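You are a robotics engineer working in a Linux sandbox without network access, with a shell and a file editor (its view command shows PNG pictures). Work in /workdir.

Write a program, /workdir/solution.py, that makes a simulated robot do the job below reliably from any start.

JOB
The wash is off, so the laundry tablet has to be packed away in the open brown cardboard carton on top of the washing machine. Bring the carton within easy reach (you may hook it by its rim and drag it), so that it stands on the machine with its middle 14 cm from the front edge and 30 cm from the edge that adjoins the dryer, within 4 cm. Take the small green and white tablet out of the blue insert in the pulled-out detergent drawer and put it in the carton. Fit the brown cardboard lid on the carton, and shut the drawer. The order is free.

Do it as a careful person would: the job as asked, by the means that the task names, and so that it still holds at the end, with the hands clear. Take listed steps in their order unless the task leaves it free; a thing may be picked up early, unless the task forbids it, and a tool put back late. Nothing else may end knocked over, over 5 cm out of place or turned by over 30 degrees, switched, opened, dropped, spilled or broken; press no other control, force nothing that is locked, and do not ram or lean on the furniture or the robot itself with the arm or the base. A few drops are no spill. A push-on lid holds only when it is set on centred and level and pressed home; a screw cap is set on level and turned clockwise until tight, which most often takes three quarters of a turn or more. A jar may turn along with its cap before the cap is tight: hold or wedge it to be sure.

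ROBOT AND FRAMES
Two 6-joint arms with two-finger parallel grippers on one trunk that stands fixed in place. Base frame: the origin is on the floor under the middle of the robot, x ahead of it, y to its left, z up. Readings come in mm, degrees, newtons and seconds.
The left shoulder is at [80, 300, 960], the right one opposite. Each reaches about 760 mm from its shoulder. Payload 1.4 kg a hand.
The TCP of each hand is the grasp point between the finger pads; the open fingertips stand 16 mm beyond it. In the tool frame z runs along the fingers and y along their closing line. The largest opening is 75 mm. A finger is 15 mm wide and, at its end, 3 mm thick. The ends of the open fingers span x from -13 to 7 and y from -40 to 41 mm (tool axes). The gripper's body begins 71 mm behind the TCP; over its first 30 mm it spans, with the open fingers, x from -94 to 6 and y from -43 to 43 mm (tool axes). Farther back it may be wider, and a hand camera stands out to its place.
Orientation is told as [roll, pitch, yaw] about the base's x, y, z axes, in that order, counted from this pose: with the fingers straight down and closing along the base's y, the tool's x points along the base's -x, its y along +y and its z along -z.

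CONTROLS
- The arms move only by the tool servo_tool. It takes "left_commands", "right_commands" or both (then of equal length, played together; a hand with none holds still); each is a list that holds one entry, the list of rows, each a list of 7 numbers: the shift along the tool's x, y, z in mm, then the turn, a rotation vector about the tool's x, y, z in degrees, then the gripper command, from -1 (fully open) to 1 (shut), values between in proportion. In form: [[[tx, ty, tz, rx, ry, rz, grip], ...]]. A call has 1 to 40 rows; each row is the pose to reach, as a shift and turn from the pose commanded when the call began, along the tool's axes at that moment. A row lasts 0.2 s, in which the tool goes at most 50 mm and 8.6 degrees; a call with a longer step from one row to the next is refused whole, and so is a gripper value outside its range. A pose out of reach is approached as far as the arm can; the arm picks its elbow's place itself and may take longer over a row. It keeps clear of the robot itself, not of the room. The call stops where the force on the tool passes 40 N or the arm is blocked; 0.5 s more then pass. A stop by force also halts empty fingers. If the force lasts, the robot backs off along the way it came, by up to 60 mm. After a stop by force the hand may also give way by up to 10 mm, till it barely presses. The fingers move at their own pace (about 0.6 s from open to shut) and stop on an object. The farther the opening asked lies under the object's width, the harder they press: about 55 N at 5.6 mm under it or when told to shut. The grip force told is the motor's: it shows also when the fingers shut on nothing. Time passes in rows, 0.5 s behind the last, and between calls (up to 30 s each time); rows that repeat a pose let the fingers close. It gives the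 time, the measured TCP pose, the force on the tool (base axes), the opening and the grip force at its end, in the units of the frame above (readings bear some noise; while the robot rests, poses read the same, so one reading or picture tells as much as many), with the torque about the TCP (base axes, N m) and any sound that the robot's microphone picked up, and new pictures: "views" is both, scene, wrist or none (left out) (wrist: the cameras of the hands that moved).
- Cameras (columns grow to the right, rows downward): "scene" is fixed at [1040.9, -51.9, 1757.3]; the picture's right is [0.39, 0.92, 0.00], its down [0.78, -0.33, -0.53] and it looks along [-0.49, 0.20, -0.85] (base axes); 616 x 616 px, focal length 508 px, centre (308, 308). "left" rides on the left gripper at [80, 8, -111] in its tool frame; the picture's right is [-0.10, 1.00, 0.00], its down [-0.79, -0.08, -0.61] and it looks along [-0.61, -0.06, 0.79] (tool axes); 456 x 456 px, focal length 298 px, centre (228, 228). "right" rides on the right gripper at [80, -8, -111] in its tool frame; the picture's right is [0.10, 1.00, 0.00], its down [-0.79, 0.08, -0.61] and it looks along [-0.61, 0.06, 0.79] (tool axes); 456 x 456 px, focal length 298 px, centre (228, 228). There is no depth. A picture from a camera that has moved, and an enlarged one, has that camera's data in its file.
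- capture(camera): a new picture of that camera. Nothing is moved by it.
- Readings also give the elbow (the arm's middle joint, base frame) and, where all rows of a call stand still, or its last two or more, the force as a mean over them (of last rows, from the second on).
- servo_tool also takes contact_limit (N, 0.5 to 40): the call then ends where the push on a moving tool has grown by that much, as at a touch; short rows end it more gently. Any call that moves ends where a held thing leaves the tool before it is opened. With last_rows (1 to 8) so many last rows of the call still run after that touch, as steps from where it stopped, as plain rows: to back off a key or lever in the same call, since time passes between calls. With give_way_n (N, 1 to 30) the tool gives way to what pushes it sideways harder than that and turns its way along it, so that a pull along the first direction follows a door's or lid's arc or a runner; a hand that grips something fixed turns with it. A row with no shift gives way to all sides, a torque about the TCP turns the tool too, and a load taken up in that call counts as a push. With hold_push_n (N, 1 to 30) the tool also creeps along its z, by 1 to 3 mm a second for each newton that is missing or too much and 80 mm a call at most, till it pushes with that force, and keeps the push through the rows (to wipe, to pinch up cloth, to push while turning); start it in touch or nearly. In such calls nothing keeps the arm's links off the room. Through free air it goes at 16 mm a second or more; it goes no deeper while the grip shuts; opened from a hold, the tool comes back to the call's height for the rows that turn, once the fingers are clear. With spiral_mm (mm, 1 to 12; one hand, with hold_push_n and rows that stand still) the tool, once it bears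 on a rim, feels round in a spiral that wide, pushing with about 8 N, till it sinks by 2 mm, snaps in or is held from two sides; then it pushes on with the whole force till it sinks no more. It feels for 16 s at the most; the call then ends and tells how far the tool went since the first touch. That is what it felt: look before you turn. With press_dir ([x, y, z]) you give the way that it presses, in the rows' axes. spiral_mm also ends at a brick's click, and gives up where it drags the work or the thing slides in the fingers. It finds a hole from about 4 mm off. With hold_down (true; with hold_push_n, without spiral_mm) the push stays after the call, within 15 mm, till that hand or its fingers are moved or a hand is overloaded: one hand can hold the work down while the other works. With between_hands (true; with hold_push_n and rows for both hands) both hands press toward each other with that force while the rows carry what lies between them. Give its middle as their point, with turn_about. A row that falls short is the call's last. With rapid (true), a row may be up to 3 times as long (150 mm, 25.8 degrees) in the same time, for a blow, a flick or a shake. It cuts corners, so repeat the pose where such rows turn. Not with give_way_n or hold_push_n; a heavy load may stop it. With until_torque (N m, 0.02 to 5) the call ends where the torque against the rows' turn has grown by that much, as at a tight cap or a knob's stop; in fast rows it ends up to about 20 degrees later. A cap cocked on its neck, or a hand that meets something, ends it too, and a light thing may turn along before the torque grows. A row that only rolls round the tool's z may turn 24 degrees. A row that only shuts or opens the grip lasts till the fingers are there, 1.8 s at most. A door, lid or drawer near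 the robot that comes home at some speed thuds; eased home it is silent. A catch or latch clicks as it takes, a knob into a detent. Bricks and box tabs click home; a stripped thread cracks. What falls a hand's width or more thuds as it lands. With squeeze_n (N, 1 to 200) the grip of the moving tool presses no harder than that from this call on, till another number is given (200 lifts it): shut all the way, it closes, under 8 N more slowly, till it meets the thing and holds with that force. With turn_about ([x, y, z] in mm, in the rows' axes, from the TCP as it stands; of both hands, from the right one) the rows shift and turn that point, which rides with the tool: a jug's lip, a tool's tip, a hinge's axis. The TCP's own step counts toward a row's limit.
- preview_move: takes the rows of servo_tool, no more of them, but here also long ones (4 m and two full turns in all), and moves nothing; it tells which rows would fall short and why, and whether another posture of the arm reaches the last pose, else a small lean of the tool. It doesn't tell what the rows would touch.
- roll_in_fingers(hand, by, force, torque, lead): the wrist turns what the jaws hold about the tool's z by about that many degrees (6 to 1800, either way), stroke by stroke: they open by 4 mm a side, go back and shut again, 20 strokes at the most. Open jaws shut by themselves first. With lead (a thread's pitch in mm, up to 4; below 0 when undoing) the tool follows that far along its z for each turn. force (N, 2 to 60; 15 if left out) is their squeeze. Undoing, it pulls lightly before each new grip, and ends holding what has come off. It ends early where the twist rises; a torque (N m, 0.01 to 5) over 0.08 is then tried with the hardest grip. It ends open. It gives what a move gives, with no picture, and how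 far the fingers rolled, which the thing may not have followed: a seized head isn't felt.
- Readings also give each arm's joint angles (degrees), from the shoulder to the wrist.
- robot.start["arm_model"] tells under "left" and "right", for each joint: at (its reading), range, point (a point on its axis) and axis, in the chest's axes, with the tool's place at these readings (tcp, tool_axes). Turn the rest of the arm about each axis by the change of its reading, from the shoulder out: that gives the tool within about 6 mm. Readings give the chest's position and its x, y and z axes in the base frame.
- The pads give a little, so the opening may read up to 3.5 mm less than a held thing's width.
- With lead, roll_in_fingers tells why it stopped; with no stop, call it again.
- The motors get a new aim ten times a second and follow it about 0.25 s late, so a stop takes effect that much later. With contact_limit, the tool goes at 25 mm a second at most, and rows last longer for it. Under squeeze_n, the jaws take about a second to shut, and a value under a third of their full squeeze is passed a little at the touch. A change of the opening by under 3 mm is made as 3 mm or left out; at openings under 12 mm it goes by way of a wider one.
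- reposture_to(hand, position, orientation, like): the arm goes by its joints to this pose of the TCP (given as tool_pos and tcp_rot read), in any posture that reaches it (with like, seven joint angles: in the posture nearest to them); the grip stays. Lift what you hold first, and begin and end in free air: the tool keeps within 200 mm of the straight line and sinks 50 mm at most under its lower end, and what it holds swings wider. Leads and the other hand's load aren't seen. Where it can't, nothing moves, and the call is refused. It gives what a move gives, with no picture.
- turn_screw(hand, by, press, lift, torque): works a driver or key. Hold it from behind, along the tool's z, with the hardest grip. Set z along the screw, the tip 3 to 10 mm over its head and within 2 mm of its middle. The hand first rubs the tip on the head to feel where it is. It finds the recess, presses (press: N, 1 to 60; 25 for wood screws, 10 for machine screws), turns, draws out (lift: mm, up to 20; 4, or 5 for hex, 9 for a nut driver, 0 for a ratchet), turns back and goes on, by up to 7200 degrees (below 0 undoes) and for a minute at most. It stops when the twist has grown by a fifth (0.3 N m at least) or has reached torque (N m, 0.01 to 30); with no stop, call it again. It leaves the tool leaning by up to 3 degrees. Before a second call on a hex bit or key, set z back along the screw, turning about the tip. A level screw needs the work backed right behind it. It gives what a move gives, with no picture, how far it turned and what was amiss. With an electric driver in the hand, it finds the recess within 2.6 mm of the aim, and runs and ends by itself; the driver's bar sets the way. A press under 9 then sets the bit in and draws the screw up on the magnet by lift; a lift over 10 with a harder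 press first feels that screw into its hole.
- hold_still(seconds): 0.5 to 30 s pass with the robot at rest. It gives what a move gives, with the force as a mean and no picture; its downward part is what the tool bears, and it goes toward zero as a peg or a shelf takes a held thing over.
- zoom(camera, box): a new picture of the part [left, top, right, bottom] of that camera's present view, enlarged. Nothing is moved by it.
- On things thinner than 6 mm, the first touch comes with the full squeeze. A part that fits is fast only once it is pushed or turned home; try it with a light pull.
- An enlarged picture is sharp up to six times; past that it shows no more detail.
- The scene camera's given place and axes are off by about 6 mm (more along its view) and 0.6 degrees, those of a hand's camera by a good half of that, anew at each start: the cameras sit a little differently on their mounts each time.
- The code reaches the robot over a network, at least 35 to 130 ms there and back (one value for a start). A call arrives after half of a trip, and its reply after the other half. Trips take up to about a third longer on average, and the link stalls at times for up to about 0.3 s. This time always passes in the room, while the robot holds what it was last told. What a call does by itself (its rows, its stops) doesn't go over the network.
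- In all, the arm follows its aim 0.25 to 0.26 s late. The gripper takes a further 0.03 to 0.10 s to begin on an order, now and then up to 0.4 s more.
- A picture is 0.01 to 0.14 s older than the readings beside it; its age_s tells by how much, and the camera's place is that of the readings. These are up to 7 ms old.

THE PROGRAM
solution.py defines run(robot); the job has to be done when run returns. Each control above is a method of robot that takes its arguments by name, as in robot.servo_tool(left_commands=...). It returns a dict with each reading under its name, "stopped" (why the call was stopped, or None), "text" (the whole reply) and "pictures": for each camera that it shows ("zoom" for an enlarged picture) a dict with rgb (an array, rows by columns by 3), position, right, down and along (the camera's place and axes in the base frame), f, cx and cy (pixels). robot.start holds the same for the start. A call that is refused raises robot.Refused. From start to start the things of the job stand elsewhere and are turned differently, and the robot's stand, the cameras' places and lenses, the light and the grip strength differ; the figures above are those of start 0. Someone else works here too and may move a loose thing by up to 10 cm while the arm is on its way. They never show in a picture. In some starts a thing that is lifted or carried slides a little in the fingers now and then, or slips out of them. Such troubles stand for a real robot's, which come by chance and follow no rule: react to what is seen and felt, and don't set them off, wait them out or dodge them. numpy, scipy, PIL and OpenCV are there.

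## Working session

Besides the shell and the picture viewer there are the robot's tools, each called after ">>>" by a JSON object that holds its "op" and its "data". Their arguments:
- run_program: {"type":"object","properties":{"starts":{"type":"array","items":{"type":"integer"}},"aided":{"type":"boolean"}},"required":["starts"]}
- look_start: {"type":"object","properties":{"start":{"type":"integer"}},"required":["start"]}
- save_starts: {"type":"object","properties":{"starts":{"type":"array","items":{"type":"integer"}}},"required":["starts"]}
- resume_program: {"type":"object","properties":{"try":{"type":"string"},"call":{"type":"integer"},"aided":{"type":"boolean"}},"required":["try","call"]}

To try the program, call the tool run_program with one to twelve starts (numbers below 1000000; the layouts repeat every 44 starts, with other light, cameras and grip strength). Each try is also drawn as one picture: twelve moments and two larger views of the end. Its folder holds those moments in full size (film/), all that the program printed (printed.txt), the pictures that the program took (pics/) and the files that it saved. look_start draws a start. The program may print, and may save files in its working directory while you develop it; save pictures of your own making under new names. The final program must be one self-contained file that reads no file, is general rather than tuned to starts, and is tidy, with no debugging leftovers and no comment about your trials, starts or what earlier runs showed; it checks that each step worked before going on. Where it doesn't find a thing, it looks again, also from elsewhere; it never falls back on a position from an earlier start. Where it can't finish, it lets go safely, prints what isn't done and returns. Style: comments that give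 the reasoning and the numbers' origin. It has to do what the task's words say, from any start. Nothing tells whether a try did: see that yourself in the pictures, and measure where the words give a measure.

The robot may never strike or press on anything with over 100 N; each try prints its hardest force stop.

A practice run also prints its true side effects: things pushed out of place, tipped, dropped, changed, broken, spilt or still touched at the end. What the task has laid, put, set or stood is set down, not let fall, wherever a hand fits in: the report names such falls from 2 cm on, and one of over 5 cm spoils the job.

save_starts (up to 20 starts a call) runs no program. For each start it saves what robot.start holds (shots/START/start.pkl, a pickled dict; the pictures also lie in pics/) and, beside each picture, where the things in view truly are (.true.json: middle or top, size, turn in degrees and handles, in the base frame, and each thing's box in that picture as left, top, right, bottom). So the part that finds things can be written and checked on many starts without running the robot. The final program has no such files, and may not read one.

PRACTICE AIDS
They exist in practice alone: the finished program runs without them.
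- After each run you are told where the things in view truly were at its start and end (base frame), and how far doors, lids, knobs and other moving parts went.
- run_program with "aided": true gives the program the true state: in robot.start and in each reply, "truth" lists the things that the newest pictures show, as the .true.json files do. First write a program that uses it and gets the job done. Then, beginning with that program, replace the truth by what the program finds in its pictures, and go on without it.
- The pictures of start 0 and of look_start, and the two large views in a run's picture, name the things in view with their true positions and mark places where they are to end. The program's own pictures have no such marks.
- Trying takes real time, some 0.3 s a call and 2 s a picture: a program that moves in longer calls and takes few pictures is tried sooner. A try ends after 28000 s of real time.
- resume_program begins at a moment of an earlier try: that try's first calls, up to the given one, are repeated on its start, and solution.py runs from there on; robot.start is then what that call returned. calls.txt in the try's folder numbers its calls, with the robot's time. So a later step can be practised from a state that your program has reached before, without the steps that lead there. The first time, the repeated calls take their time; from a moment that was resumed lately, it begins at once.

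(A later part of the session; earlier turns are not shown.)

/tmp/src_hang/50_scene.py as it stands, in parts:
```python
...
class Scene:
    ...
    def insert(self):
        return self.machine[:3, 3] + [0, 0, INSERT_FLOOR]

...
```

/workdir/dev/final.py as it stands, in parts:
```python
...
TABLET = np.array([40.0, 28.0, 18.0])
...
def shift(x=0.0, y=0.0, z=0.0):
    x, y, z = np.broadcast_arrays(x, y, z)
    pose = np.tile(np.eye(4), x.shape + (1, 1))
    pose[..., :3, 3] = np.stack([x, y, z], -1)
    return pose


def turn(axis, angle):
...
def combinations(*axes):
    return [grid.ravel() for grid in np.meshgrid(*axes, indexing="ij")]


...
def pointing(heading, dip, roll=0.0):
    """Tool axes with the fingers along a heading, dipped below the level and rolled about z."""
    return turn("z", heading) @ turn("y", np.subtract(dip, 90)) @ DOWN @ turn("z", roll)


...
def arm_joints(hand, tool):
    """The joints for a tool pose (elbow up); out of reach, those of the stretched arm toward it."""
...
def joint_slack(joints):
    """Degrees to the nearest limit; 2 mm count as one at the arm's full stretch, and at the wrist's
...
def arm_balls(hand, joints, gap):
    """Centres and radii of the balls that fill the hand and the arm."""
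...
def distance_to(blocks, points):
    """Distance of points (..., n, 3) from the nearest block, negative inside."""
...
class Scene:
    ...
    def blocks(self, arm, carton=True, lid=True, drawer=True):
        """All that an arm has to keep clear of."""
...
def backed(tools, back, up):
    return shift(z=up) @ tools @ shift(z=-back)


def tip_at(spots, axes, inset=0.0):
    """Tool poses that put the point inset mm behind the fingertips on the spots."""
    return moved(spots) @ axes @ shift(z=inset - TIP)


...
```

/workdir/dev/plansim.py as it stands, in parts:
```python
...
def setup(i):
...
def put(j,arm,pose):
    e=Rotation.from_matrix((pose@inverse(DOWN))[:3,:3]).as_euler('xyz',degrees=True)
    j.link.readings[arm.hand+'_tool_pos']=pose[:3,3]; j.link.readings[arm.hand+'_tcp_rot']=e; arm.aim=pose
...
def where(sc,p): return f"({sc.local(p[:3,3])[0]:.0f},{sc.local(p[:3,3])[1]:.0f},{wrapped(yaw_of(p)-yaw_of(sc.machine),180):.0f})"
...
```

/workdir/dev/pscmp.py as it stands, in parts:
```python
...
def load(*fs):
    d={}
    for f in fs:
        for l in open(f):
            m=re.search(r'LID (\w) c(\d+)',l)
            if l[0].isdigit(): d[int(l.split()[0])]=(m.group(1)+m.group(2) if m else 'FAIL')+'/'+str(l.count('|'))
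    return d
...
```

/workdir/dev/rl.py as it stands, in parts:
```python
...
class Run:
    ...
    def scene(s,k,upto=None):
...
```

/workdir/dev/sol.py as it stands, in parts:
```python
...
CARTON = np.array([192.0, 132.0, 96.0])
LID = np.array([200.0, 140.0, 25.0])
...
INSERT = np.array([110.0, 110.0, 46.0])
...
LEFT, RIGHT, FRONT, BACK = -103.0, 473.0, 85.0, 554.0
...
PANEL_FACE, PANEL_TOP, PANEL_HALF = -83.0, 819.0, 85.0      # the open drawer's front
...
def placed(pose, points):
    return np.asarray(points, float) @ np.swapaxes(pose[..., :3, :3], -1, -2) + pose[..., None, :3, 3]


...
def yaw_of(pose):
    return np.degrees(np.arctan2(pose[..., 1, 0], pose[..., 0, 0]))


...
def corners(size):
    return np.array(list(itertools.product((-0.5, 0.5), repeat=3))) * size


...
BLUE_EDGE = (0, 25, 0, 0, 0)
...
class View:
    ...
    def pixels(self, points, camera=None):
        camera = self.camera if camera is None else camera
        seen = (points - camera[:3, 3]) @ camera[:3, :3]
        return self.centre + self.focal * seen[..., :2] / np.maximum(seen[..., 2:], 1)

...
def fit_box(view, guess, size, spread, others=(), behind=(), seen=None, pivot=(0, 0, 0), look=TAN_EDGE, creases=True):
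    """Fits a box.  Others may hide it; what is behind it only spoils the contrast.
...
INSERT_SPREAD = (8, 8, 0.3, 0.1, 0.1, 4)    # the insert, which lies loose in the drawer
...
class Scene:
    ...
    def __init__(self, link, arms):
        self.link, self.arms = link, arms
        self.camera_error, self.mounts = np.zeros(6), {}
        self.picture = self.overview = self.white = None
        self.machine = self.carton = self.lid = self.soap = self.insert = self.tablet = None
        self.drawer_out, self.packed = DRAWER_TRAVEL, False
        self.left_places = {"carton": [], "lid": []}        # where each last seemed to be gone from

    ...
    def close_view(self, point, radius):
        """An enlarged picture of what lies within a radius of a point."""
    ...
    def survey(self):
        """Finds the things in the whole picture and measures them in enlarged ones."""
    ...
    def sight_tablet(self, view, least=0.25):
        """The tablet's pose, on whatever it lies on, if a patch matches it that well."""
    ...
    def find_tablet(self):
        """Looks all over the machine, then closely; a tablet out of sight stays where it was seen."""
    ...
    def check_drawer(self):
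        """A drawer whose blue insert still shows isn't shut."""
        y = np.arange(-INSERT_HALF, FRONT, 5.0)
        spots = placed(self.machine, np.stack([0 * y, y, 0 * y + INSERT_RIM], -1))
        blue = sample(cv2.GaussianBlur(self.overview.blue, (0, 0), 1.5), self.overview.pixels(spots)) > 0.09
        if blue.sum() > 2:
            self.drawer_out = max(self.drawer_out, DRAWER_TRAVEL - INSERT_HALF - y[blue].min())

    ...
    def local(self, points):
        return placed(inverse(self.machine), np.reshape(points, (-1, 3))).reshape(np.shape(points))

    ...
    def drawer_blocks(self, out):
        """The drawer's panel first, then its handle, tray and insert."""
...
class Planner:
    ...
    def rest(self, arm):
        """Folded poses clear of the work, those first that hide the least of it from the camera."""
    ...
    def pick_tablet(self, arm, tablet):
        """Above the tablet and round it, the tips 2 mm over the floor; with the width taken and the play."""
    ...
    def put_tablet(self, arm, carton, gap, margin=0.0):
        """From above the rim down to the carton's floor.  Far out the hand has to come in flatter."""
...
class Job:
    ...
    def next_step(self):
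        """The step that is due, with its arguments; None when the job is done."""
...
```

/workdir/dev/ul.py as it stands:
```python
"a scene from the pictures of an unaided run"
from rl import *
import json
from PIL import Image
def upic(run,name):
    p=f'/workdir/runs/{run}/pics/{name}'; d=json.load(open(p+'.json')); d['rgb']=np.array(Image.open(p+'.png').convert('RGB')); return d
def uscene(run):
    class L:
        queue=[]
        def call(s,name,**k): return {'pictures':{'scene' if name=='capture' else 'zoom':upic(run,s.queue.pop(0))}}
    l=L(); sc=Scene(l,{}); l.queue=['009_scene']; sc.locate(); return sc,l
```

>>> {"op": "run_program", "data": {"starts": [542,548,549,550,551,552,553,554,555,556,557,558]}}

```text
start 542: the program ran to its end; ended at 66 s after 89 calls; force stops 0; side effects: none; picture: runs/072_start542/film.png
truly, at the start (base frame, mm): keepsake box middle [615.0, -346.0, 898.0], turned -158.0 degrees; washing machine top top [686.0, -318.0, 850.0], turned 135.0 degrees; laundry tablet middle [593.0, 38.0, 754.0], turned 135.0 degrees; keepsake box lid middle [741.0, -141.0, 862.0], turned 161.0 degrees; washing machine detergent drawer middle [575.0, 56.0, 763.0], slid to 170.0 (shut 0.0, open 170.0); laundry soap bar middle [400.0, -343.0, 864.0], turned 135.0 degrees; washing machine power key middle [350.0, -325.0, 775.0], slid to -0.0 (shut 0.0, open 2.0); washing machine start key middle [389.0, -286.0, 775.0], slid to -0.0 (shut 0.0, open 2.0); detergent insert middle [593.0, 38.0, 766.0], turned -135.0 degrees
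truly, at the end (base frame, mm): keepsake box middle [615.0, -346.0, 898.0], turned -158.0 degrees; washing machine top top [686.0, -318.0, 850.0], turned 135.0 degrees; laundry tablet middle [593.0, 38.0, 754.0], turned 135.0 degrees; keepsake box lid middle [725.0, -71.0, 862.0], turned 152.0 degrees; washing machine detergent drawer middle [575.0, 56.0, 763.0], slid to 170.0 (shut 0.0, open 170.0); laundry soap bar middle [400.0, -343.0, 864.0], turned 135.0 degrees
truly, parts that move: washing machine detergent drawer slides from 0 (shut) to 170 (open) mm: 170 at the start, 170 to 170 on the way, 170 at the end; washing machine power key slides from 0 (shut) to 2 (open) mm: -0 at the start, -0 to -0 on the way, -0 at the end; washing machine start key slides from 0 (shut) to 2 (open) mm: -0 at the start, -0 to -0 on the way, -0 at the end; washing machine door turns from 0 (shut) to 125 (open) degrees: 0 at the start, 0 to 0 on the way, 0 at the end
Setback: no way is found to bring tablet and carton together
Setback: no way is found to bring tablet and carton together
Setback: no way is found to bring tablet and carton together
Setback: no way is found to bring tablet and carton together
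Setback: no way is found to bring tablet and carton together
Setback: no way is found to bring tablet and carton together
Setback: no way is found to bring tablet and carton together
Setback: no way is found to bring tablet and carton together
Setback: no way is found to bring tablet and carton together
Setback: no way is found to bring tablet and carton together
Setback: no way is found to bring tablet and carton together
Setback: no way is found to bring tablet and carton together
Setback: no way is found to bring tablet and carton together
Setback: no way is found to bring tablet and carton together
Not done: the tablet isn't in the carton; the drawer isn't shut; the lid isn't home; the carton isn't in its place

start 548: the program ran to its end; ended at 347 s after 280 calls; force stops 0; side effects: none; picture: runs/072_start548/film.png
truly, at the start (base frame, mm): keepsake box middle [741.0, 379.0, 898.0], turned 8.0 degrees; washing machine top top [590.0, 360.0, 850.0], turned -90.0 degrees; laundry tablet middle [404.0, 42.0, 754.0], turned -90.0 degrees; keepsake box lid middle [453.0, 229.0, 862.0], turned 100.0 degrees; washing machine detergent drawer middle [404.0, 17.0, 763.0], slid to 170.0 (shut 0.0, open 170.0); detergent insert middle [404.0, 42.0, 766.0], turned 0.0 degrees; washing machine programme dial middle [582.0, 119.0, 779.0], turned to 0.0 degrees (shut 0.0, open 300.0)
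truly, at the end (base frame, mm): keepsake box middle [592.0, 278.0, 898.0], turned 79.0 degrees; keepsake box lid middle [593.0, 279.0, 936.0], turned 79.0 degrees; washing machine detergent drawer middle [404.0, 187.0, 763.0], slid to -0.0 (shut 0.0, open 170.0)
truly, parts that move: washing machine detergent drawer slides from 0 (shut) to 170 (open) mm: 170 at the start, -0 to 170 on the way, -0 at the end; washing machine programme dial turns from 0 (shut) to 300 (open) degrees: 0 at the start, 0 to 0 on the way, 0 at the end; washing machine start key slides from 0 (shut) to 2 (open) mm: -0 at the start, -0 to -0 on the way, -0 at the end; washing machine power key slides from 0 (shut) to 2 (open) mm: -0 at the start, -0 to -0 on the way, -0 at the end; washing machine door turns from 0 (shut) to 125 (open) degrees: 0 at the start, 0 to 0 on the way, 0 at the end
Setback: the lid has been moved
Done.

start 549: the program ran to its end; ended at 323 s after 265 calls; force stops 0; side effects: none; picture: runs/072_start549/film.png
truly, at the start (base frame, mm): keepsake box middle [389.0, 895.0, 898.0], turned 133.0 degrees; washing machine top top [375.0, 672.0, 850.0], turned -45.0 degrees; laundry tablet middle [468.0, 315.0, 754.0], turned -45.0 degrees; keepsake box lid middle [281.0, 613.0, 862.0], turned -15.0 degrees; washing machine detergent drawer middle [486.0, 297.0, 763.0], slid to 170.0 (shut 0.0, open 170.0); detergent insert middle [468.0, 315.0, 766.0], turned 45.0 degrees; washing machine programme dial middle [540.0, 496.0, 779.0], turned to 0.0 degrees (shut 0.0, open 300.0)
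truly, at the end (base frame, mm): keepsake box middle [424.0, 588.0, 898.0], turned -169.0 degrees; keepsake box lid middle [423.0, 588.0, 936.0], turned 12.0 degrees; washing machine detergent drawer middle [366.0, 418.0, 763.0], slid to -0.0 (shut 0.0, open 170.0)
truly, parts that move: washing machine detergent drawer slides from 0 (shut) to 170 (open) mm: 170 at the start, -0 to 170 on the way, -0 at the end; washing machine programme dial turns from 0 (shut) to 300 (open) degrees: 0 at the start, 0 to 0 on the way, 0 at the end; washing machine start key slides from 0 (shut) to 2 (open) mm: -0 at the start, -0 to -0 on the way, -0 at the end; washing machine power key slides from 0 (shut) to 2 (open) mm: -0 at the start, -0 to -0 on the way, -0 at the end; washing machine door turns from 0 (shut) to 125 (open) degrees: 0 at the start, 0 to 0 on the way, 0 at the end; tumble dryer programme dial turns from 0 (shut) to 210 (open) degrees: 0 at the start, 0 to 0 on the way, 0 at the end
Done.

start 550: the simulator could not run this start; take another

start 551: the program ran to its end; ended at 299 s after 227 calls; force stops 0; side effects: none; picture: runs/072_start551/film.png
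truly, at the start (base frame, mm): keepsake box middle [712.0, 526.0, 898.0], turned -88.0 degrees; washing machine top top [590.0, 360.0, 850.0], turned -90.0 degrees; laundry tablet middle [404.0, 42.0, 754.0], turned -90.0 degrees; keepsake box lid middle [387.0, 458.0, 862.0], turned -135.0 degrees; washing machine detergent drawer middle [404.0, 17.0, 763.0], slid to 170.0 (shut 0.0, open 170.0); washing machine programme dial middle [582.0, 119.0, 779.0], turned to 0.0 degrees (shut 0.0, open 300.0); detergent insert middle [404.0, 42.0, 766.0], turned 0.0 degrees; laundry soap bar middle [810.0, 310.0, 864.0], turned -90.0 degrees; washing machine start key middle [777.0, 127.0, 775.0], slid to -0.0 (shut 0.0, open 2.0)
truly, at the end (base frame, mm): keepsake box middle [589.0, 270.0, 898.0], turned -42.0 degrees; washing machine top top [590.0, 360.0, 850.0], turned -90.0 degrees; keepsake box lid middle [591.0, 271.0, 936.0], turned 138.0 degrees; washing machine detergent drawer middle [404.0, 187.0, 763.0], slid to -0.0 (shut 0.0, open 170.0)
truly, parts that move: washing machine detergent drawer slides from 0 (shut) to 170 (open) mm: 170 at the start, 0 to 170 on the way, -0 at the end; washing machine programme dial turns from 0 (shut) to 300 (open) degrees: 0 at the start, 0 to 0 on the way, 0 at the end; washing machine start key slides from 0 (shut) to 2 (open) mm: -0 at the start, -0 to -0 on the way, -0 at the end; washing machine power key slides from 0 (shut) to 2 (open) mm: -0 at the start, -0 to -0 on the way, -0 at the end; washing machine door turns from 0 (shut) to 125 (open) degrees: 0 at the start, 0 to 0 on the way, 0 at the end
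Done.

start 552: the program ran to its end; ended at 286 s after 222 calls; force stops 0; side effects: none; picture: runs/072_start552/film.png
truly, at the start (base frame, mm): keepsake box middle [717.0, 380.0, 898.0], turned 148.0 degrees; washing machine top top [640.0, 310.0, 850.0], turned -90.0 degrees; laundry tablet middle [454.0, -8.0, 754.0], turned -90.0 degrees; keepsake box lid middle [410.0, 389.0, 862.0], turned -90.0 degrees; washing machine detergent drawer middle [454.0, -33.0, 763.0], slid to 170.0 (shut 0.0, open 170.0); detergent insert middle [454.0, -8.0, 766.0], turned 0.0 degrees; washing machine programme dial middle [632.0, 69.0, 779.0], turned to 0.0 degrees (shut 0.0, open 300.0)
truly, at the end (base frame, mm): keepsake box middle [636.0, 220.0, 898.0], turned -150.0 degrees; keepsake box lid middle [637.0, 221.0, 936.0], turned -150.0 degrees; washing machine detergent drawer middle [454.0, 137.0, 763.0], slid to 0.0 (shut 0.0, open 170.0)
truly, parts that move: washing machine detergent drawer slides from 0 (shut) to 170 (open) mm: 170 at the start, 0 to 170 on the way, 0 at the end; washing machine programme dial turns from 0 (shut) to 300 (open) degrees: 0 at the start, 0 to 0 on the way, 0 at the end; washing machine start key slides from 0 (shut) to 2 (open) mm: -0 at the start, -0 to -0 on the way, -0 at the end; washing machine power key slides from 0 (shut) to 2 (open) mm: -0 at the start, -0 to -0 on the way, -0 at the end; washing machine door turns from 0 (shut) to 125 (open) degrees: 0 at the start, 0 to 0 on the way, 0 at the end
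Done.

start 553: the program ran to its end; ended at 263 s after 210 calls; force stops 0; side effects: none; picture: runs/072_start553/film.png
truly, at the start (base frame, mm): keepsake box middle [690.0, 427.0, 898.0], turned 37.0 degrees; washing machine top top [640.0, 310.0, 850.0], turned -90.0 degrees; laundry tablet middle [454.0, -8.0, 754.0], turned -90.0 degrees; keepsake box lid middle [440.0, 264.0, 862.0], turned -166.0 degrees; washing machine detergent drawer middle [454.0, -33.0, 763.0], slid to 170.0 (shut 0.0, open 170.0); detergent insert middle [454.0, -8.0, 766.0], turned 0.0 degrees; washing machine programme dial middle [632.0, 69.0, 779.0], turned to 0.0 degrees (shut 0.0, open 300.0)
truly, at the end (base frame, mm): keepsake box middle [636.0, 236.0, 898.0], turned 7.0 degrees; washing machine top top [640.0, 310.0, 850.0], turned -90.0 degrees; keepsake box lid middle [637.0, 238.0, 936.0], turned -173.0 degrees; washing machine detergent drawer middle [454.0, 137.0, 763.0], slid to -0.0 (shut 0.0, open 170.0)
truly, parts that move: washing machine detergent drawer slides from 0 (shut) to 170 (open) mm: 170 at the start, -0 to 170 on the way, -0 at the end; washing machine programme dial turns from 0 (shut) to 300 (open) degrees: 0 at the start, 0 to 0 on the way, 0 at the end; washing machine door turns from 0 (shut) to 125 (open) degrees: 0 at the start, 0 to 0 on the way, 0 at the end; washing machine start key slides from 0 (shut) to 2 (open) mm: -0 at the start, -0 to -0 on the way, -0 at the end; washing machine power key slides from 0 (shut) to 2 (open) mm: -0 at the start, -0 to -0 on the way, -0 at the end
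Done.

start 554: the program ran to its end; ended at 292 s after 218 calls; force stops 0; side effects: none; picture: runs/072_start554/film.png
truly, at the start (base frame, mm): keepsake box middle [755.0, 302.0, 898.0], turned 177.0 degrees; washing machine top top [740.0, 210.0, 850.0], turned -90.0 degrees; laundry tablet middle [554.0, -108.0, 754.0], turned -90.0 degrees; keepsake box lid middle [531.0, 361.0, 862.0], turned 71.0 degrees; washing machine detergent drawer middle [554.0, -133.0, 763.0], slid to 170.0 (shut 0.0, open 170.0); detergent insert middle [554.0, -108.0, 766.0], turned 0.0 degrees; washing machine programme dial middle [732.0, -31.0, 779.0], turned to 0.0 degrees (shut 0.0, open 300.0)
truly, at the end (base frame, mm): keepsake box middle [723.0, 140.0, 898.0], turned -169.0 degrees; washing machine top top [740.0, 210.0, 850.0], turned -90.0 degrees; keepsake box lid middle [723.0, 142.0, 936.0], turned 11.0 degrees; washing machine detergent drawer middle [554.0, 37.0, 763.0], slid to 0.0 (shut 0.0, open 170.0)
truly, parts that move: washing machine detergent drawer slides from 0 (shut) to 170 (open) mm: 170 at the start, -0 to 170 on the way, 0 at the end; washing machine programme dial turns from 0 (shut) to 300 (open) degrees: 0 at the start, 0 to 0 on the way, 0 at the end; washing machine start key slides from 0 (shut) to 2 (open) mm: -0 at the start, -0 to -0 on the way, -0 at the end; washing machine power key slides from 0 (shut) to 2 (open) mm: -0 at the start, -0 to -0 on the way, -0 at the end; washing machine drum turns from 0 (shut) to 360 (open) degrees: 0 at the start, 0 to 0 on the way, 0 at the end; washing machine door turns from 0 (shut) to 125 (open) degrees: 0 at the start, 0 to 0 on the way, 0 at the end
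Setback: the lid has been moved
Done.

start 555: the program ran to its end; ended at 279 s after 226 calls; force stops 0; side effects: none; picture: runs/072_start555/film.png
truly, at the start (base frame, mm): keepsake box middle [317.0, 736.0, 898.0], turned 117.0 degrees; washing machine top top [375.0, 672.0, 850.0], turned -45.0 degrees; laundry tablet middle [468.0, 315.0, 754.0], turned -45.0 degrees; keepsake box lid middle [214.0, 539.0, 862.0], turned -54.0 degrees; washing machine detergent drawer middle [486.0, 297.0, 763.0], slid to 170.0 (shut 0.0, open 170.0)
truly, at the end (base frame, mm): keepsake box middle [424.0, 609.0, 898.0], turned 163.0 degrees; keepsake box lid middle [422.0, 608.0, 936.0], turned -17.0 degrees; washing machine detergent drawer middle [366.0, 418.0, 763.0], slid to -0.0 (shut 0.0, open 170.0)
truly, parts that move: washing machine detergent drawer slides from 0 (shut) to 170 (open) mm: 170 at the start, -0 to 170 on the way, -0 at the end; washing machine programme dial turns from 0 (shut) to 300 (open) degrees: 0 at the start, 0 to 0 on the way, 0 at the end; washing machine door turns from 0 (shut) to 125 (open) degrees: 0 at the start, 0 to 0 on the way, 0 at the end; washing machine start key slides from 0 (shut) to 2 (open) mm: -0 at the start, -0 to -0 on the way, -0 at the end; washing machine power key slides from 0 (shut) to 2 (open) mm: -0 at the start, -0 to -0 on the way, -0 at the end; tumble dryer programme dial turns from 0 (shut) to 210 (open) degrees: 0 at the start, 0 to 0 on the way, 0 at the end
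Done.

start 556: the program ran to its end; ended at 294 s after 233 calls; force stops 0; side effects: none; picture: runs/072_start556/film.png
truly, at the start (base frame, mm): keepsake box middle [734.0, 385.0, 898.0], turned -18.0 degrees; washing machine top top [590.0, 260.0, 850.0], turned -90.0 degrees; laundry tablet middle [404.0, -58.0, 754.0], turned -90.0 degrees; keepsake box lid middle [417.0, 351.0, 862.0], turned -63.0 degrees; washing machine detergent drawer middle [404.0, -83.0, 763.0], slid to 170.0 (shut 0.0, open 170.0); detergent insert middle [404.0, -58.0, 766.0], turned 0.0 degrees; washing machine programme dial middle [582.0, 19.0, 779.0], turned to 0.0 degrees (shut 0.0, open 300.0)
truly, at the end (base frame, mm): keepsake box middle [579.0, 195.0, 898.0], turned -75.0 degrees; keepsake box lid middle [580.0, 197.0, 936.0], turned -75.0 degrees; washing machine detergent drawer middle [404.0, 87.0, 763.0], slid to -0.0 (shut 0.0, open 170.0)
truly, parts that move: washing machine detergent drawer slides from 0 (shut) to 170 (open) mm: 170 at the start, -0 to 170 on the way, -0 at the end; washing machine programme dial turns from 0 (shut) to 300 (open) degrees: 0 at the start, 0 to 0 on the way, 0 at the end; washing machine start key slides from 0 (shut) to 2 (open) mm: -0 at the start, -0 to -0 on the way, -0 at the end; washing machine door turns from 0 (shut) to 125 (open) degrees: 0 at the start, 0 to 0 on the way, 0 at the end; tumble dryer programme dial turns from 0 (shut) to 210 (open) degrees: 0 at the start, 0 to 0 on the way, 0 at the end
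Done.

start 557: the program ran to its end; ended at 282 s after 213 calls; force stops 0; side effects: none; picture: runs/072_start557/film.png
truly, at the start (base frame, mm): keepsake box middle [316.0, 824.0, 898.0], turned -67.0 degrees; washing machine top top [375.0, 672.0, 850.0], turned -45.0 degrees; laundry tablet middle [468.0, 315.0, 754.0], turned -45.0 degrees; keepsake box lid middle [183.0, 644.0, 862.0], turned 148.0 degrees; washing machine detergent drawer middle [486.0, 297.0, 763.0], slid to 170.0 (shut 0.0, open 170.0); detergent insert middle [468.0, 315.0, 766.0], turned 45.0 degrees; washing machine programme dial middle [540.0, 496.0, 779.0], turned to 0.0 degrees (shut 0.0, open 300.0); washing machine start key middle [672.0, 640.0, 775.0], slid to -0.0 (shut 0.0, open 2.0); washing machine door middle [549.0, 494.0, 510.0], turned to 0.0 degrees (shut 0.0, open 125.0)
truly, at the end (base frame, mm): keepsake box middle [417.0, 595.0, 898.0], turned 9.0 degrees; keepsake box lid middle [418.0, 596.0, 936.0], turned -171.0 degrees; washing machine detergent drawer middle [366.0, 418.0, 763.0], slid to -0.0 (shut 0.0, open 170.0)
truly, parts that move: washing machine detergent drawer slides from 0 (shut) to 170 (open) mm: 170 at the start, -0 to 170 on the way, -0 at the end; washing machine programme dial turns from 0 (shut) to 300 (open) degrees: 0 at the start, 0 to 0 on the way, 0 at the end; washing machine start key slides from 0 (shut) to 2 (open) mm: -0 at the start, -0 to -0 on the way, -0 at the end; washing machine door turns from 0 (shut) to 125 (open) degrees: 0 at the start, 0 to 0 on the way, 0 at the end; washing machine power key slides from 0 (shut) to 2 (open) mm: -0 at the start, -0 to -0 on the way, -0 at the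 end; tumble dryer programme dial turns from 0 (shut) to 210 (open) degrees: 0 at the start, 0 to 0 on the way, 0 at the end
Done.

start 558: the program ran to its end; ended at 341 s after 275 calls; force stops 0; side effects: none; picture: runs/072_start558/film.png
truly, at the start (base frame, mm): keepsake box middle [748.0, 348.0, 898.0], turned -136.0 degrees; washing machine top top [590.0, 260.0, 850.0], turned -90.0 degrees; laundry tablet middle [404.0, -58.0, 754.0], turned -90.0 degrees; keepsake box lid middle [405.0, 319.0, 862.0], turned 146.0 degrees; washing machine detergent drawer middle [404.0, -83.0, 763.0], slid to 170.0 (shut 0.0, open 170.0); detergent insert middle [404.0, -58.0, 766.0], turned 0.0 degrees; washing machine programme dial middle [582.0, 19.0, 779.0], turned to 0.0 degrees (shut 0.0, open 300.0)
truly, at the end (base frame, mm): keepsake box middle [583.0, 177.0, 898.0], turned 152.0 degrees; keepsake box lid middle [581.0, 176.0, 936.0], turned 152.0 degrees; washing machine detergent drawer middle [404.0, 87.0, 763.0], slid to -0.0 (shut 0.0, open 170.0)
truly, parts that move: washing machine detergent drawer slides from 0 (shut) to 170 (open) mm: 170 at the start, -0 to 170 on the way, -0 at the end; washing machine programme dial turns from 0 (shut) to 300 (open) degrees: 0 at the start, 0 to 0 on the way, 0 at the end; washing machine start key slides from 0 (shut) to 2 (open) mm: -0 at the start, -0 to -0 on the way, -0 at the end; washing machine power key slides from 0 (shut) to 2 (open) mm: -0 at the start, -0 to -0 on the way, -0 at the end; washing machine door turns from 0 (shut) to 125 (open) degrees: 0 at the start, 0 to 0 on the way, 0 at the end
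Setback: the finger has slipped on the lid
Done.
```

```bash
cd /workdir/dev; ls ../runs/072_start542/pics/*scene.png | xargs -n1 basename | tr '\n' ' '; cat > e1.py <<'E'
from ul import *
import sol, plansim, glob
from plansim import where,put
np.set_printoptions(precision=1,suppress=True,linewidth=150)
sc,l=uscene('072_start542')
ft=sol.fit_tablet
def f(v,p,fl):
    r=ft(v,p,fl); print('  fit',len(p),fl,sc.local(r[0][:3,3]),round(float(r[1]),2)); return r
sol.fit_tablet=f
ks=[int(x.split('/')[-1][:3]) for x in sorted(glob.glob('../runs/072_start542/pics/*scene.png'))][3:6]
for k in ks:
    l.queue=[f'{k:03d}_scene']+[f'{k+i:03d}_zoom' for i in (1,2,3)]
    sc.survey(); sc.check_drawer(); sc.find_tablet(); print(k,sc.local(sc.tablet[:3,3]),where(sc,sc.tablet),where(sc,sc.insert),where(sc,sc.lid),where(sc,sc.carton),where(sc,sc.soap[0]),sc.soap[1],sc.drawer_out)
    j=plansim.setup(14)
    for a in j.arms.values(): put(j,a,j.planner.rest(a)[0])
    for n in ('machine','carton','lid','soap','insert','tablet','drawer_out'): setattr(j.scene,n,getattr(sc,n))
    P=[j.planner.pick_tablet(a,sc.tablet) for a in j.arms.values()]
    print('  picks',[round(float(p[0].cost),1) for p in P],'puts',[round(float(j.planner.put_tablet(a,sc.carton,56).cost),1) for a in j.arms.values()])
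    try: print('  ',j.next_step()[0].__name__)
    except Setback as s: print('  ',s)
print(sc.machine[:3,3],yaw_of(sc.machine))
import pickle; pickle.dump({n:getattr(sc,n) for n in ('machine','carton','lid','soap','insert','tablet','drawer_out')},open('/tmp/s542.pkl','wb'))
E
OMP_NUM_THREADS=1 python3 e1.py 2>&1 | tail -24
```

```text
000_scene.png 005_scene.png 009_scene.png 010_scene.png 039_scene.png 043_scene.png 047_scene.png 051_scene.png 055_scene.png 059_scene.png 063_scene.png 067_scene.png 071_scene.png 075_scene.png 079_scene.png 083_scene.png 087_scene.png 091_scene.png   fit 260 745.0 [ -1.  -1. 754.] 0.7
  fit 9202 745.0 [ -0.7  -1.6 754. ] 0.76
10 [ -0.7  -1.6 754. ] (-1,-2,-89) (-1,9,0) (22,231,-64) (259,287,-23) (402,133,-4) [63.4 80.3 28. ] 170.0
  picks [9.7, inf] puts [inf, 9.0]
   slide_lid
  fit 132 875.0 [-55.7  51.9 889. ] 0.39
  fit 132 745.0 [ -0.6 -15.1 759. ] 0.49
  fit 4846 875.0 [-55.1  51.9 889. ] 0.43
  fit 4846 745.0 [  0.2 -15.  759. ] 0.54
39 [ -0.7  -1.6 754. ] (-1,-2,-89) (-1,9,0) (-18,170,-73) (259,287,-23) (402,133,-1) [62.8 79.9 28. ] 170.0
  picks [9.7, inf] puts [inf, 9.1]
   no way is found to bring tablet and carton together
  fit 130 875.0 [-55.8  51.9 889. ] 0.39
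  fit 130 745.0 [ -0.7 -15.2 759. ] 0.48
  fit 4838 875.0 [-55.1  51.9 889. ] 0.43
  fit 4838 745.0 [  0.2 -15.  759. ] 0.54
43 [ -0.7  -1.6 754. ] (-1,-2,-89) (-1,9,0) (-17,170,-73) (259,287,-23) (402,133,-2) [64.1 80.5 28. ] 170.0
  picks [9.7, inf] puts [inf, 9.0]
   no way is found to bring tablet and carton together
[593.3  36.    0. ] -135.05118544541298
```

```bash
cd /workdir/dev; grep -n "^INSERT\|^PANEL\|^DRAWER_T\|^LEFT\|^SHOULDER" final.py; grep -n "^def pointing" -A5 final.py; cat > e2.py <<'E'
from plansim import *
import pickle
np.set_printoptions(precision=1,suppress=True,linewidth=170)
j=setup(14); sc=j.scene; pl=j.planner
for a in j.arms.values(): put(j,a,pl.rest(a)[0])
arm=j.arms['right']
for tag in ('true','seen'):
    if tag=='seen': sc.__dict__.update(pickle.load(open('/tmp/s542.pkl','rb')))
    t=sc.tablet
    way,skew,dip,lean,back,up=combinations((0,90,180,270),np.arange(-24,25,6),np.arange(40,80,3),(-12,-6,0,6,12),(-6,-3,0,3,6),(0,3))
    ax=pointing(yaw_of(t)+way+skew,dip)@turn('x',lean)
    h=np.radians(yaw_of(t)+way+skew)
    g=tip_at(np.stack([t[0,3]-back*np.cos(h),t[1,3]-back*np.sin(h),745+9+up],-1),ax,7)
    paths=np.stack([backed(g,30,35),backed(g,12,14),g],1)
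    B=[(p@shift(z=-12) if abs(p[2,3]+s[2]/2-745)<4 else p,s) for p,s in sc.blocks(arm)]
    q=arm_joints('right',paths); sl=joint_slack(q).min(-1); ok=np.where(sl>0)[0]
    for w in (0,1):
      for play in (26,15):
        o=ok[way[ok]%180==90*(1-w)]
        if not len(o): continue
        c,r=arm_balls('right',q[o],TABLET[w]+play); D=np.stack([(distance_to([b],c)-r).min(1) for b in B],1); m=D.min((1,2))
        for nm,sel in (('now',(back[o]==0)&(up[o]==0)&(skew[o]%12==0)&(dip[o]%6==4)&(lean[o]%12==0)),('fine',(back[o]==0)&(up[o]==0)),('shift',up[o]==0),('all',up[o]>=0)):
            if not sel.any(): continue
            k=np.argmax(np.where(sel,np.minimum(m,3*sl[o]+2),-99)); i=o[k]
            if m[k]>-12: print(tag,TABLET[w],play,nm,'clear',m[k].round(1),'slack',sl[i].round(1),'skew',skew[i],'dip',dip[i],'lean',lean[i],'back',back[i],'up',up[i],'block,ball',[int(x) for x in np.unravel_index(D[k].argmin(),D[k].shape)],len(B))
E
OMP_NUM_THREADS=1 python3 e2.py
```

```text
34:INSERT = np.array([110.0, 110.0, 46.0])
42:LEFT, RIGHT, FRONT, BACK = -103.0, 473.0, 85.0, 554.0
43:SHOULDER = 98.0                             # the front edge is rounded; the flat top begins here
45:INSERT_FLOOR, INSERT_RIM, INSERT_HALF = 745.0, 745.0 + INSERT[2], INSERT[0] / 2
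46:PANEL_FACE, PANEL_TOP, PANEL_HALF = -83.0, 819.0, 85.0      # the open drawer's front
47:DRAWER_TRAVEL = 170.0
937:INSERT_SPREAD = (8, 8, 0.3, 0.1, 0.1, 4)    # the insert, which lies loose in the drawer
143:def pointing(heading, dip, roll=0.0):
144-    """Tool axes with the fingers along a heading, dipped below the level and rolled about z."""
145-    return turn("z", heading) @ turn("y", np.subtract(dip, 90)) @ DOWN @ turn("z", roll)
146-
147-
148-SEAT = shift(z=(CARTON[2] - LID[2]) / 2 + CARD)             # the seated lid in the carton's frame
true 40.0 26 now clear -1.0 slack 7.1 skew 0 dip 52 lean 0 back 0 up 0 block,ball [17, 8] 25
true 40.0 26 fine clear -0.1 slack 1.8 skew -12 dip 55 lean -6 back 0 up 0 block,ball [18, 22] 25
true 40.0 26 shift clear 0.5 slack 0.7 skew -24 dip 55 lean -6 back -6 up 0 block,ball [17, 8] 25
true 40.0 26 all clear 2.2 slack 0.6 skew -24 dip 55 lean -6 back -6 up 3 block,ball [17, 8] 25
true 40.0 15 now clear 4.5 slack 7.1 skew 0 dip 52 lean 0 back 0 up 0 block,ball [17, 8] 25
true 40.0 15 fine clear 4.9 slack 1.8 skew -12 dip 55 lean -6 back 0 up 0 block,ball [18, 24] 25
true 40.0 15 shift clear 4.9 slack 1.8 skew -12 dip 55 lean -6 back 0 up 0 block,ball [18, 24] 25
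true 40.0 15 all clear 6.0 slack 1.4 skew -18 dip 55 lean -6 back -3 up 3 block,ball [17, 8] 25
true 28.0 26 now clear -7.7 slack 4.7 skew 24 dip 52 lean -12 back 0 up 0 block,ball [16, 22] 25
true 28.0 26 fine clear -6.6 slack 1.1 skew 24 dip 46 lean -6 back 0 up 0 block,ball [16, 22] 25
true 28.0 26 shift clear -5.5 slack 0.4 skew 24 dip 46 lean -6 back -3 up 0 block,ball [16, 24] 25
true 28.0 26 all clear -4.8 slack 3.0 skew 24 dip 43 lean -6 back -6 up 3 block,ball [16, 22] 25
true 28.0 15 now clear -5.2 slack 4.7 skew 24 dip 52 lean -12 back 0 up 0 block,ball [16, 24] 25
true 28.0 15 fine clear -3.7 slack 1.1 skew 24 dip 55 lean -12 back 0 up 0 block,ball [16, 24] 25
true 28.0 15 shift clear -3.7 slack 0.2 skew 24 dip 55 lean -12 back -3 up 0 block,ball [16, 24] 25
true 28.0 15 all clear -1.2 slack 0.0 skew 24 dip 55 lean -12 back -3 up 3 block,ball [16, 22] 25
seen 40.0 26 now clear -3.2 slack 5.8 skew -12 dip 52 lean -12 back 0 up 0 block,ball [17, 6] 25
seen 40.0 26 fine clear -2.6 slack 5.6 skew 6 dip 49 lean -6 back 0 up 0 block,ball [17, 8] 25
seen 40.0 26 shift clear -1.6 slack 2.8 skew 6 dip 52 lean -6 back 6 up 0 block,ball [17, 8] 25
seen 40.0 26 all clear 0.1 slack 2.7 skew 6 dip 52 lean -6 back 6 up 3 block,ball [17, 8] 25
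seen 40.0 15 now clear 0.5 slack 5.8 skew -12 dip 52 lean -12 back 0 up 0 block,ball [17, 8] 25
seen 40.0 15 fine clear 2.6 slack 5.6 skew 6 dip 49 lean -6 back 0 up 0 block,ball [17, 8] 25
seen 40.0 15 shift clear 3.4 slack 2.8 skew 6 dip 52 lean -6 back 6 up 0 block,ball [17, 8] 25
seen 40.0 15 all clear 4.4 slack 2.7 skew 6 dip 52 lean -6 back 6 up 3 block,ball [17, 8] 25
seen 28.0 26 now clear -7.9 slack 2.1 skew 12 dip 46 lean -12 back 0 up 0 block,ball [16, 24] 25
seen 28.0 26 fine clear -7.3 slack 1.8 skew 24 dip 55 lean -12 back 0 up 0 block,ball [16, 22] 25
seen 28.0 26 shift clear -5.6 slack 0.8 skew 24 dip 46 lean -6 back -6 up 0 block,ball [16, 24] 25
seen 28.0 26 all clear -4.6 slack 0.8 skew 24 dip 46 lean -6 back -6 up 3 block,ball [17, 8] 25
seen 28.0 15 now clear -5.2 slack 5.4 skew 24 dip 52 lean -12 back 0 up 0 block,ball [16, 24] 25
seen 28.0 15 fine clear -3.7 slack 1.8 skew 24 dip 55 lean -12 back 0 up 0 block,ball [16, 24] 25
seen 28.0 15 shift clear -3.7 slack 1.0 skew 24 dip 55 lean -12 back -3 up 0 block,ball [16, 24] 25
seen 28.0 15 all clear -1.4 slack 0.9 skew 24 dip 55 lean -12 back -3 up 3 block,ball [16, 22] 25
```

```bash
cd /workdir/dev; grep -n "^def box_edges" -A36 final.py;  grep -n "^def fit_box(" -A32 final.py; grep -n "^def fit_edges" -A40 final.py; grep -n "self.insert =" final.py; cat > e1.py <<'E'
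from ul import *
import sol, plansim, glob
np.set_printoptions(precision=1,suppress=True,linewidth=150)
sc,l=uscene('072_start542')
print(sc.local(sc.insert[:3,3]))
I0=sc.insert
l.queue=['010_scene','011_zoom','012_zoom','013_zoom','013_zoom']
sc.survey(); sc.find_tablet(); v=sc.close_view(sc.tablet[:3,3],100)
im=upic('072_start542','013_zoom')['rgb'][...,::-1].copy()
for P,col in ((I0,(0,255,0)),(sc.insert,(0,0,255))):
    c=v.pixels(placed(P,corners(INSERT))).round().astype(int)
    for a in range(8):
        for b in (1,2,4):
            if not a&b: cv2.line(im,tuple(map(int,c[a])),tuple(map(int,c[a|b])),col,1)
cv2.imwrite('m.png',im)
E
OMP_NUM_THREADS=1 python3 e1.py | tail -3
```

```text
417:def box_edges(size, length):
418-    """The pieces of a box's edges, with the normals of the faces to their left and right."""
419-    ends, faces, unit = [], [], np.eye(3)
420-    for axis, a, b in itertools.product(range(3), (-1, 1), (-1, 1)):
421-        first, second = a * unit[(axis + 1) % 3], b * unit[(axis + 2) % 3]
422-        middle, half = (first + second) * size / 2, np.cross(second, first) * size / 2
423-        cut = pieces(middle - half, middle + half, length)
424-        ends.append(cut)
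425-        faces += [(first, second)] * len(cut)
426-    return np.concatenate(ends), np.array(faces)
427-
428-
429-def box_sight(eye, poses, size):
430-    """A box's edge pieces in the base frame, and for each: +1 or -1 on the outline (the side on
431-    which the box lies in the picture), else 0; and whether it is a crease between two seen faces."""
432-    ends, faces = box_edges(size, np.clip(norm(poses[..., :3, 3] - eye).mean() / 15, 12, 30))
433-    sight = placed(inverse(poses), [eye]) - ends[:, 0]
434-    seen = np.einsum("...ni,nki->...nk", sight, faces) > 0
435-    world = placed(poses, ends.reshape(-1, 3)).reshape(poses.shape[:-2] + ends.shape)
436-    return world, seen[..., 0] * 1 - seen[..., 1] * 1, seen.all(-1)
437-
438-
439-def edge_normals(ends):
440-    along = ends[..., 1, :] - ends[..., 0, :]
441-    return np.stack([-along[..., 1], along[..., 0]], -1) / (norm(along)[..., None] + 1e-9)
442-
443-
444-def edge_strength(view, ends, looks, offsets):
445-    """For each piece (pixel ends), how well the picture shows its kind of edge at each offset."""
446-    along = ends[:, :1] + (ends[:, 1:] - ends[:, :1]) * np.linspace(0, 1, 9)[:, None]
447-    spots = along[:, :, None] + edge_normals(ends)[:, None, None] * offsets[:, None]
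448-    tan, blue, bright = (np.nan_to_num(2 * gaussian_filter1d(sample(image, spots).mean(1), 1.8, order=1))
449-                         for image in (view.tan, view.blue, view.bright))
450-    steps = np.stack([tan, blue, bright, np.abs(bright), np.abs(tan)], -1)
451-    return np.maximum(np.einsum("nok,nk->no", steps, looks), 0)
452-
453-
501:def fit_box(view, guess, size, spread, others=(), behind=(), seen=None, pivot=(0, 0, 0), look=TAN_EDGE, creases=True):
502-    """Fits a box.  Others may hide it; what is behind it only spoils the contrast.
503-
504-    The spread counts about a pivot in the box's frame, and the edges in sight are those of the
505-    pose seen.  Gives the pose, the share of these that bear it out, and the share in sight.
506-    """
507-    seen = guess if seen is None else seen
508-    ends, side, crease = box_sight(view.eye, seen, size)
509-    middles = view.pixels(ends.mean(1))
510-
511-    def over(boxes):
512-        mask = np.zeros(view.cover.shape, np.float32)
513-        for box in boxes:
514-            mask[view.outline(*box)] = 1
515-        return sample(cv2.dilate(mask, np.ones((7, 7))), middles) > 0
516-
517-    local, faint = placed(inverse(seen), ends), over(behind)
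518-    level, foot = np.abs(local[:, 1, 2] - local[:, 0, 2]) < 1, local[:, 0, 2] < 1 - size[2] / 2
519-    local[crease, :, :2] *= 1 - 2 * BEVEL / size[:2]
520-    signs = np.where([1, 1, 1, 0, 0], side[:, None], 1)
521-    looks = np.where(((side == 0) | faint)[:, None], ANY_EDGE, signs * look)
522-    wanted = ((side != 0) | (crease & level & creases)) & ~(faint & level & foot)
523-    used = wanted & view.shows(ends).all(1) & ~over(others)
524-    if used.sum() < 6:
525-        return guess, 0.0, 0.0
526-    frame, local = guess @ moved(pivot), local[used] - pivot
527-    step, support = fit_edges(view, lambda x: view.pixels(placed(nudged(frame, x), local)), looks[used], spread)
528-    return nudged(frame, step) @ inverse(moved(pivot)), support.mean(), used.sum() / wanted.sum()
529-
530-
531-def fit_box_loosely(view, guess, size, spread, pivot, steps, **options):
532-    """Fits a box that may be so far off that it shows other edges than its guess would.
533-
454:def fit_edges(view, project, looks, spread):
455-    """Finds the parameters that lay a model's edge pieces on the picture's edges.
456-
457-    project gives the pieces' pixel ends for some parameters, and spread is how far from zero
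458-    each parameter may well be.  Random draws find the right valley and ever narrower weighted
459-    least squares its bottom.  Gives the parameters and how well each piece is borne out (0 to 1).
460-    """
461-    spread = np.asarray(spread, float)
462-    unit, best = np.eye(len(spread)), np.zeros(len(spread))
463-    draws = np.random.default_rng(0).normal(size=(3000, len(spread))) * np.linspace(0, 1.3, 3000)[:, None]
464-    for coarse in (True, False, False):
465-        ends = project(best * spread)
466-        normals = edge_normals(ends)
467-        slopes = np.stack([100 * ((project((best + 0.01 * e) * spread) - ends).mean(1) * normals).sum(1)
468-                           for e in unit], 1)
469-        reach = np.clip(2.5 * norm(slopes).max(), 5, 70) if coarse else 5
470-        offsets = np.arange(-reach - 3, reach + 3, 0.5)
471-        strength = edge_strength(view, ends, looks, offsets)
472-        before, after = np.roll(strength, 1, 1), np.roll(strength, -1, 1)
473-        peak = (strength >= before) & (strength > after) & (strength > 0.25) & (np.abs(offsets) < reach + 1)
474-        place = offsets + peak * 0.25 * (before - after) / np.minimum(before + after - 2 * strength, -1e-9)
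475-        worth = peak * strength / (0.6 + strength)
476-        keep = np.argsort(-worth, 1)[:, :6]
477-        place, worth = np.take_along_axis(place, keep, 1), np.take_along_axis(worth, keep, 1)
478-
479-        def pull(steps, width):
480-            miss = place - (steps @ slopes.T)[..., None]
481-            return worth * np.exp(-0.5 * (miss / width) ** 2)
482-
483-        def merit(steps, width):
484-            return pull(steps, width).max(-1).sum(-1) - 0.5 * ((best + steps) ** 2).sum(-1)
485-
486-        widest = max(reach / 8, 1.5)
487-        steps = draws[np.argsort(-merit(draws, widest))[:25]] if coarse else 0 * draws[:1]
488-        for width in np.geomspace(widest, 0.9, 12 if coarse else 4):
489-            weights = pull(steps, width)
490-            total = weights.sum(-1)
491-            aim = (weights * place).sum(-1) / (total + 1e-9)
492-            trust = total / (total + 0.2) / (0.6 * width) ** 2
493-            steps = np.linalg.solve(np.einsum("sn,ni,nj->sij", trust, slopes, slopes) + unit,
494-                                    ((trust * aim) @ slopes - best)[..., None])[..., 0]
963:        self.machine = self.carton = self.lid = self.soap = self.insert = self.tablet = None
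1048:        self.insert = self.machine @ shift(z=INSERT_RIM - INSERT[2] / 2)
1287:                self.insert = standing(*insert[:2, 3], self.insert[2, 3], yaw_of(insert))
[ -0.   0. 768.]
```

View /workdir/dev/m.png

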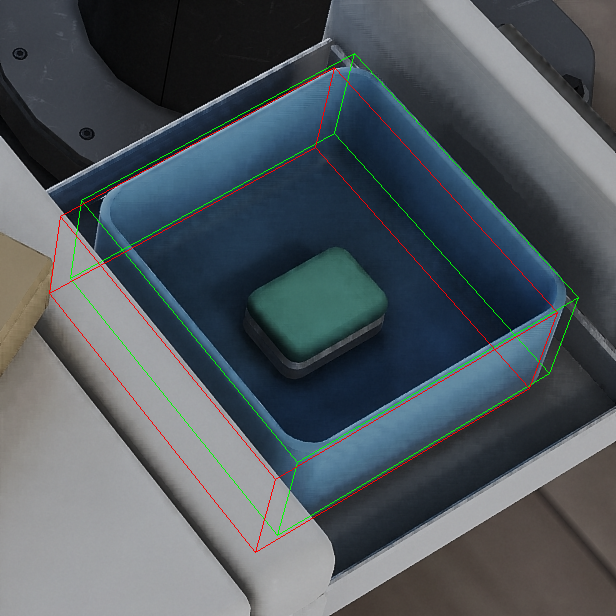

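```bash
cd /workdir/dev; cat > e1.py <<'E'
from ul import *
import sol, glob, sys, os
sol.print=lambda *a:None
runs=[d.split('/')[-1] for d in sorted(glob.glob('../runs/*')) if d.split('/')[-1][:3] in ('052','053','055','059','061','065','066','067','070','071','072')]
for run in runs[int(sys.argv[1])::2]:
    try:
        sc,l=uscene(run)
        names=[os.path.basename(f)[:-4] for f in sorted(glob.glob(f'../runs/{run}/pics/*.png'))]; l.queue=names[names.index('010_scene'):]
        sc.survey(); I0=sc.insert; v=sc.close_view(I0[:3,3],100); t=sc.sight_tablet(v)
    except Exception as e: print('skip',run,type(e).__name__); continue
    panel=sc.drawer_blocks(170)[0]; ey=sc.local(v.eye)[1]; out=[]
    for oth in ([panel],[panel,sc.body,(sc.lid,LID),(sc.carton,CARTON)],[panel]*int(ey<PANEL_FACE+13)+[sc.body]*int(ey>FRONT)+[(sc.lid,LID),(sc.carton,CARTON)]):
        p,s,sh=fit_box(v,I0,INSERT,INSERT_SPREAD,oth,look=BLUE_EDGE); out+=[*sc.local(p[:3,3])[:2],s]
    print(run.split('start')[1],int(run.split('start')[1])%44,round(ey),*np.round(out,2),*(np.round(sc.local(t[:3,3])[:2],1) if t is not None else (99,99)),flush=True)
E
export OMP_NUM_THREADS=1; (python3 e1.py 0 > /tmp/i0.txt & python3 e1.py 1 > /tmp/i1.txt; wait); grep -c skip /tmp/i[01].txt; python3 - <<'E'
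import numpy as np
np.set_printoptions(precision=2,suppress=True,linewidth=170)
R=np.array([list(map(float,l.split())) for f in (0,1) for l in open(f'/tmp/i{f}.txt') if l[0].isdigit()]); print(len(R))
E=np.stack([np.hypot(R[:,3+3*k],R[:,4+3*k]) for k in range(3)],1); print(np.percentile(E,[50,90,100],axis=0)); print((R[:,[5,8,11]]<.6).sum(0))
print(R[E.max(1)>4])
E
```

```text
/tmp/i0.txt:0
/tmp/i1.txt:1
128
[[1.85 1.61 1.74]
 [2.54 2.54 2.34]
 [9.19 8.54 3.19]]
[ 6 20  1]
[[ 542.     14.    461.     -0.98    9.14    0.67   -1.09   -1.6     0.87   -0.97   -1.17    0.84   -0.7    -1.6 ]
 [ 542.     14.    461.     -1.      9.14    0.67   -1.1    -1.6     0.87   -0.99   -1.17    0.84   -0.7    -1.6 ]
 [ 445.      5.    397.     -0.93   -6.07    0.54   -1.21   -1.22    0.63   -1.13    0.65    0.65   -1.1    -1.  ]
 [ 543.     15.    468.     -0.45   -1.43    0.67   -0.58    4.17    0.98   -0.55   -0.07    0.86   -2.4    -1.1 ]
 [ 547.     19.   -369.     -0.91   -2.31    0.9    -1.08   -8.47    0.98   -0.91   -2.31    0.9    -2.4    -0.9 ]]
```

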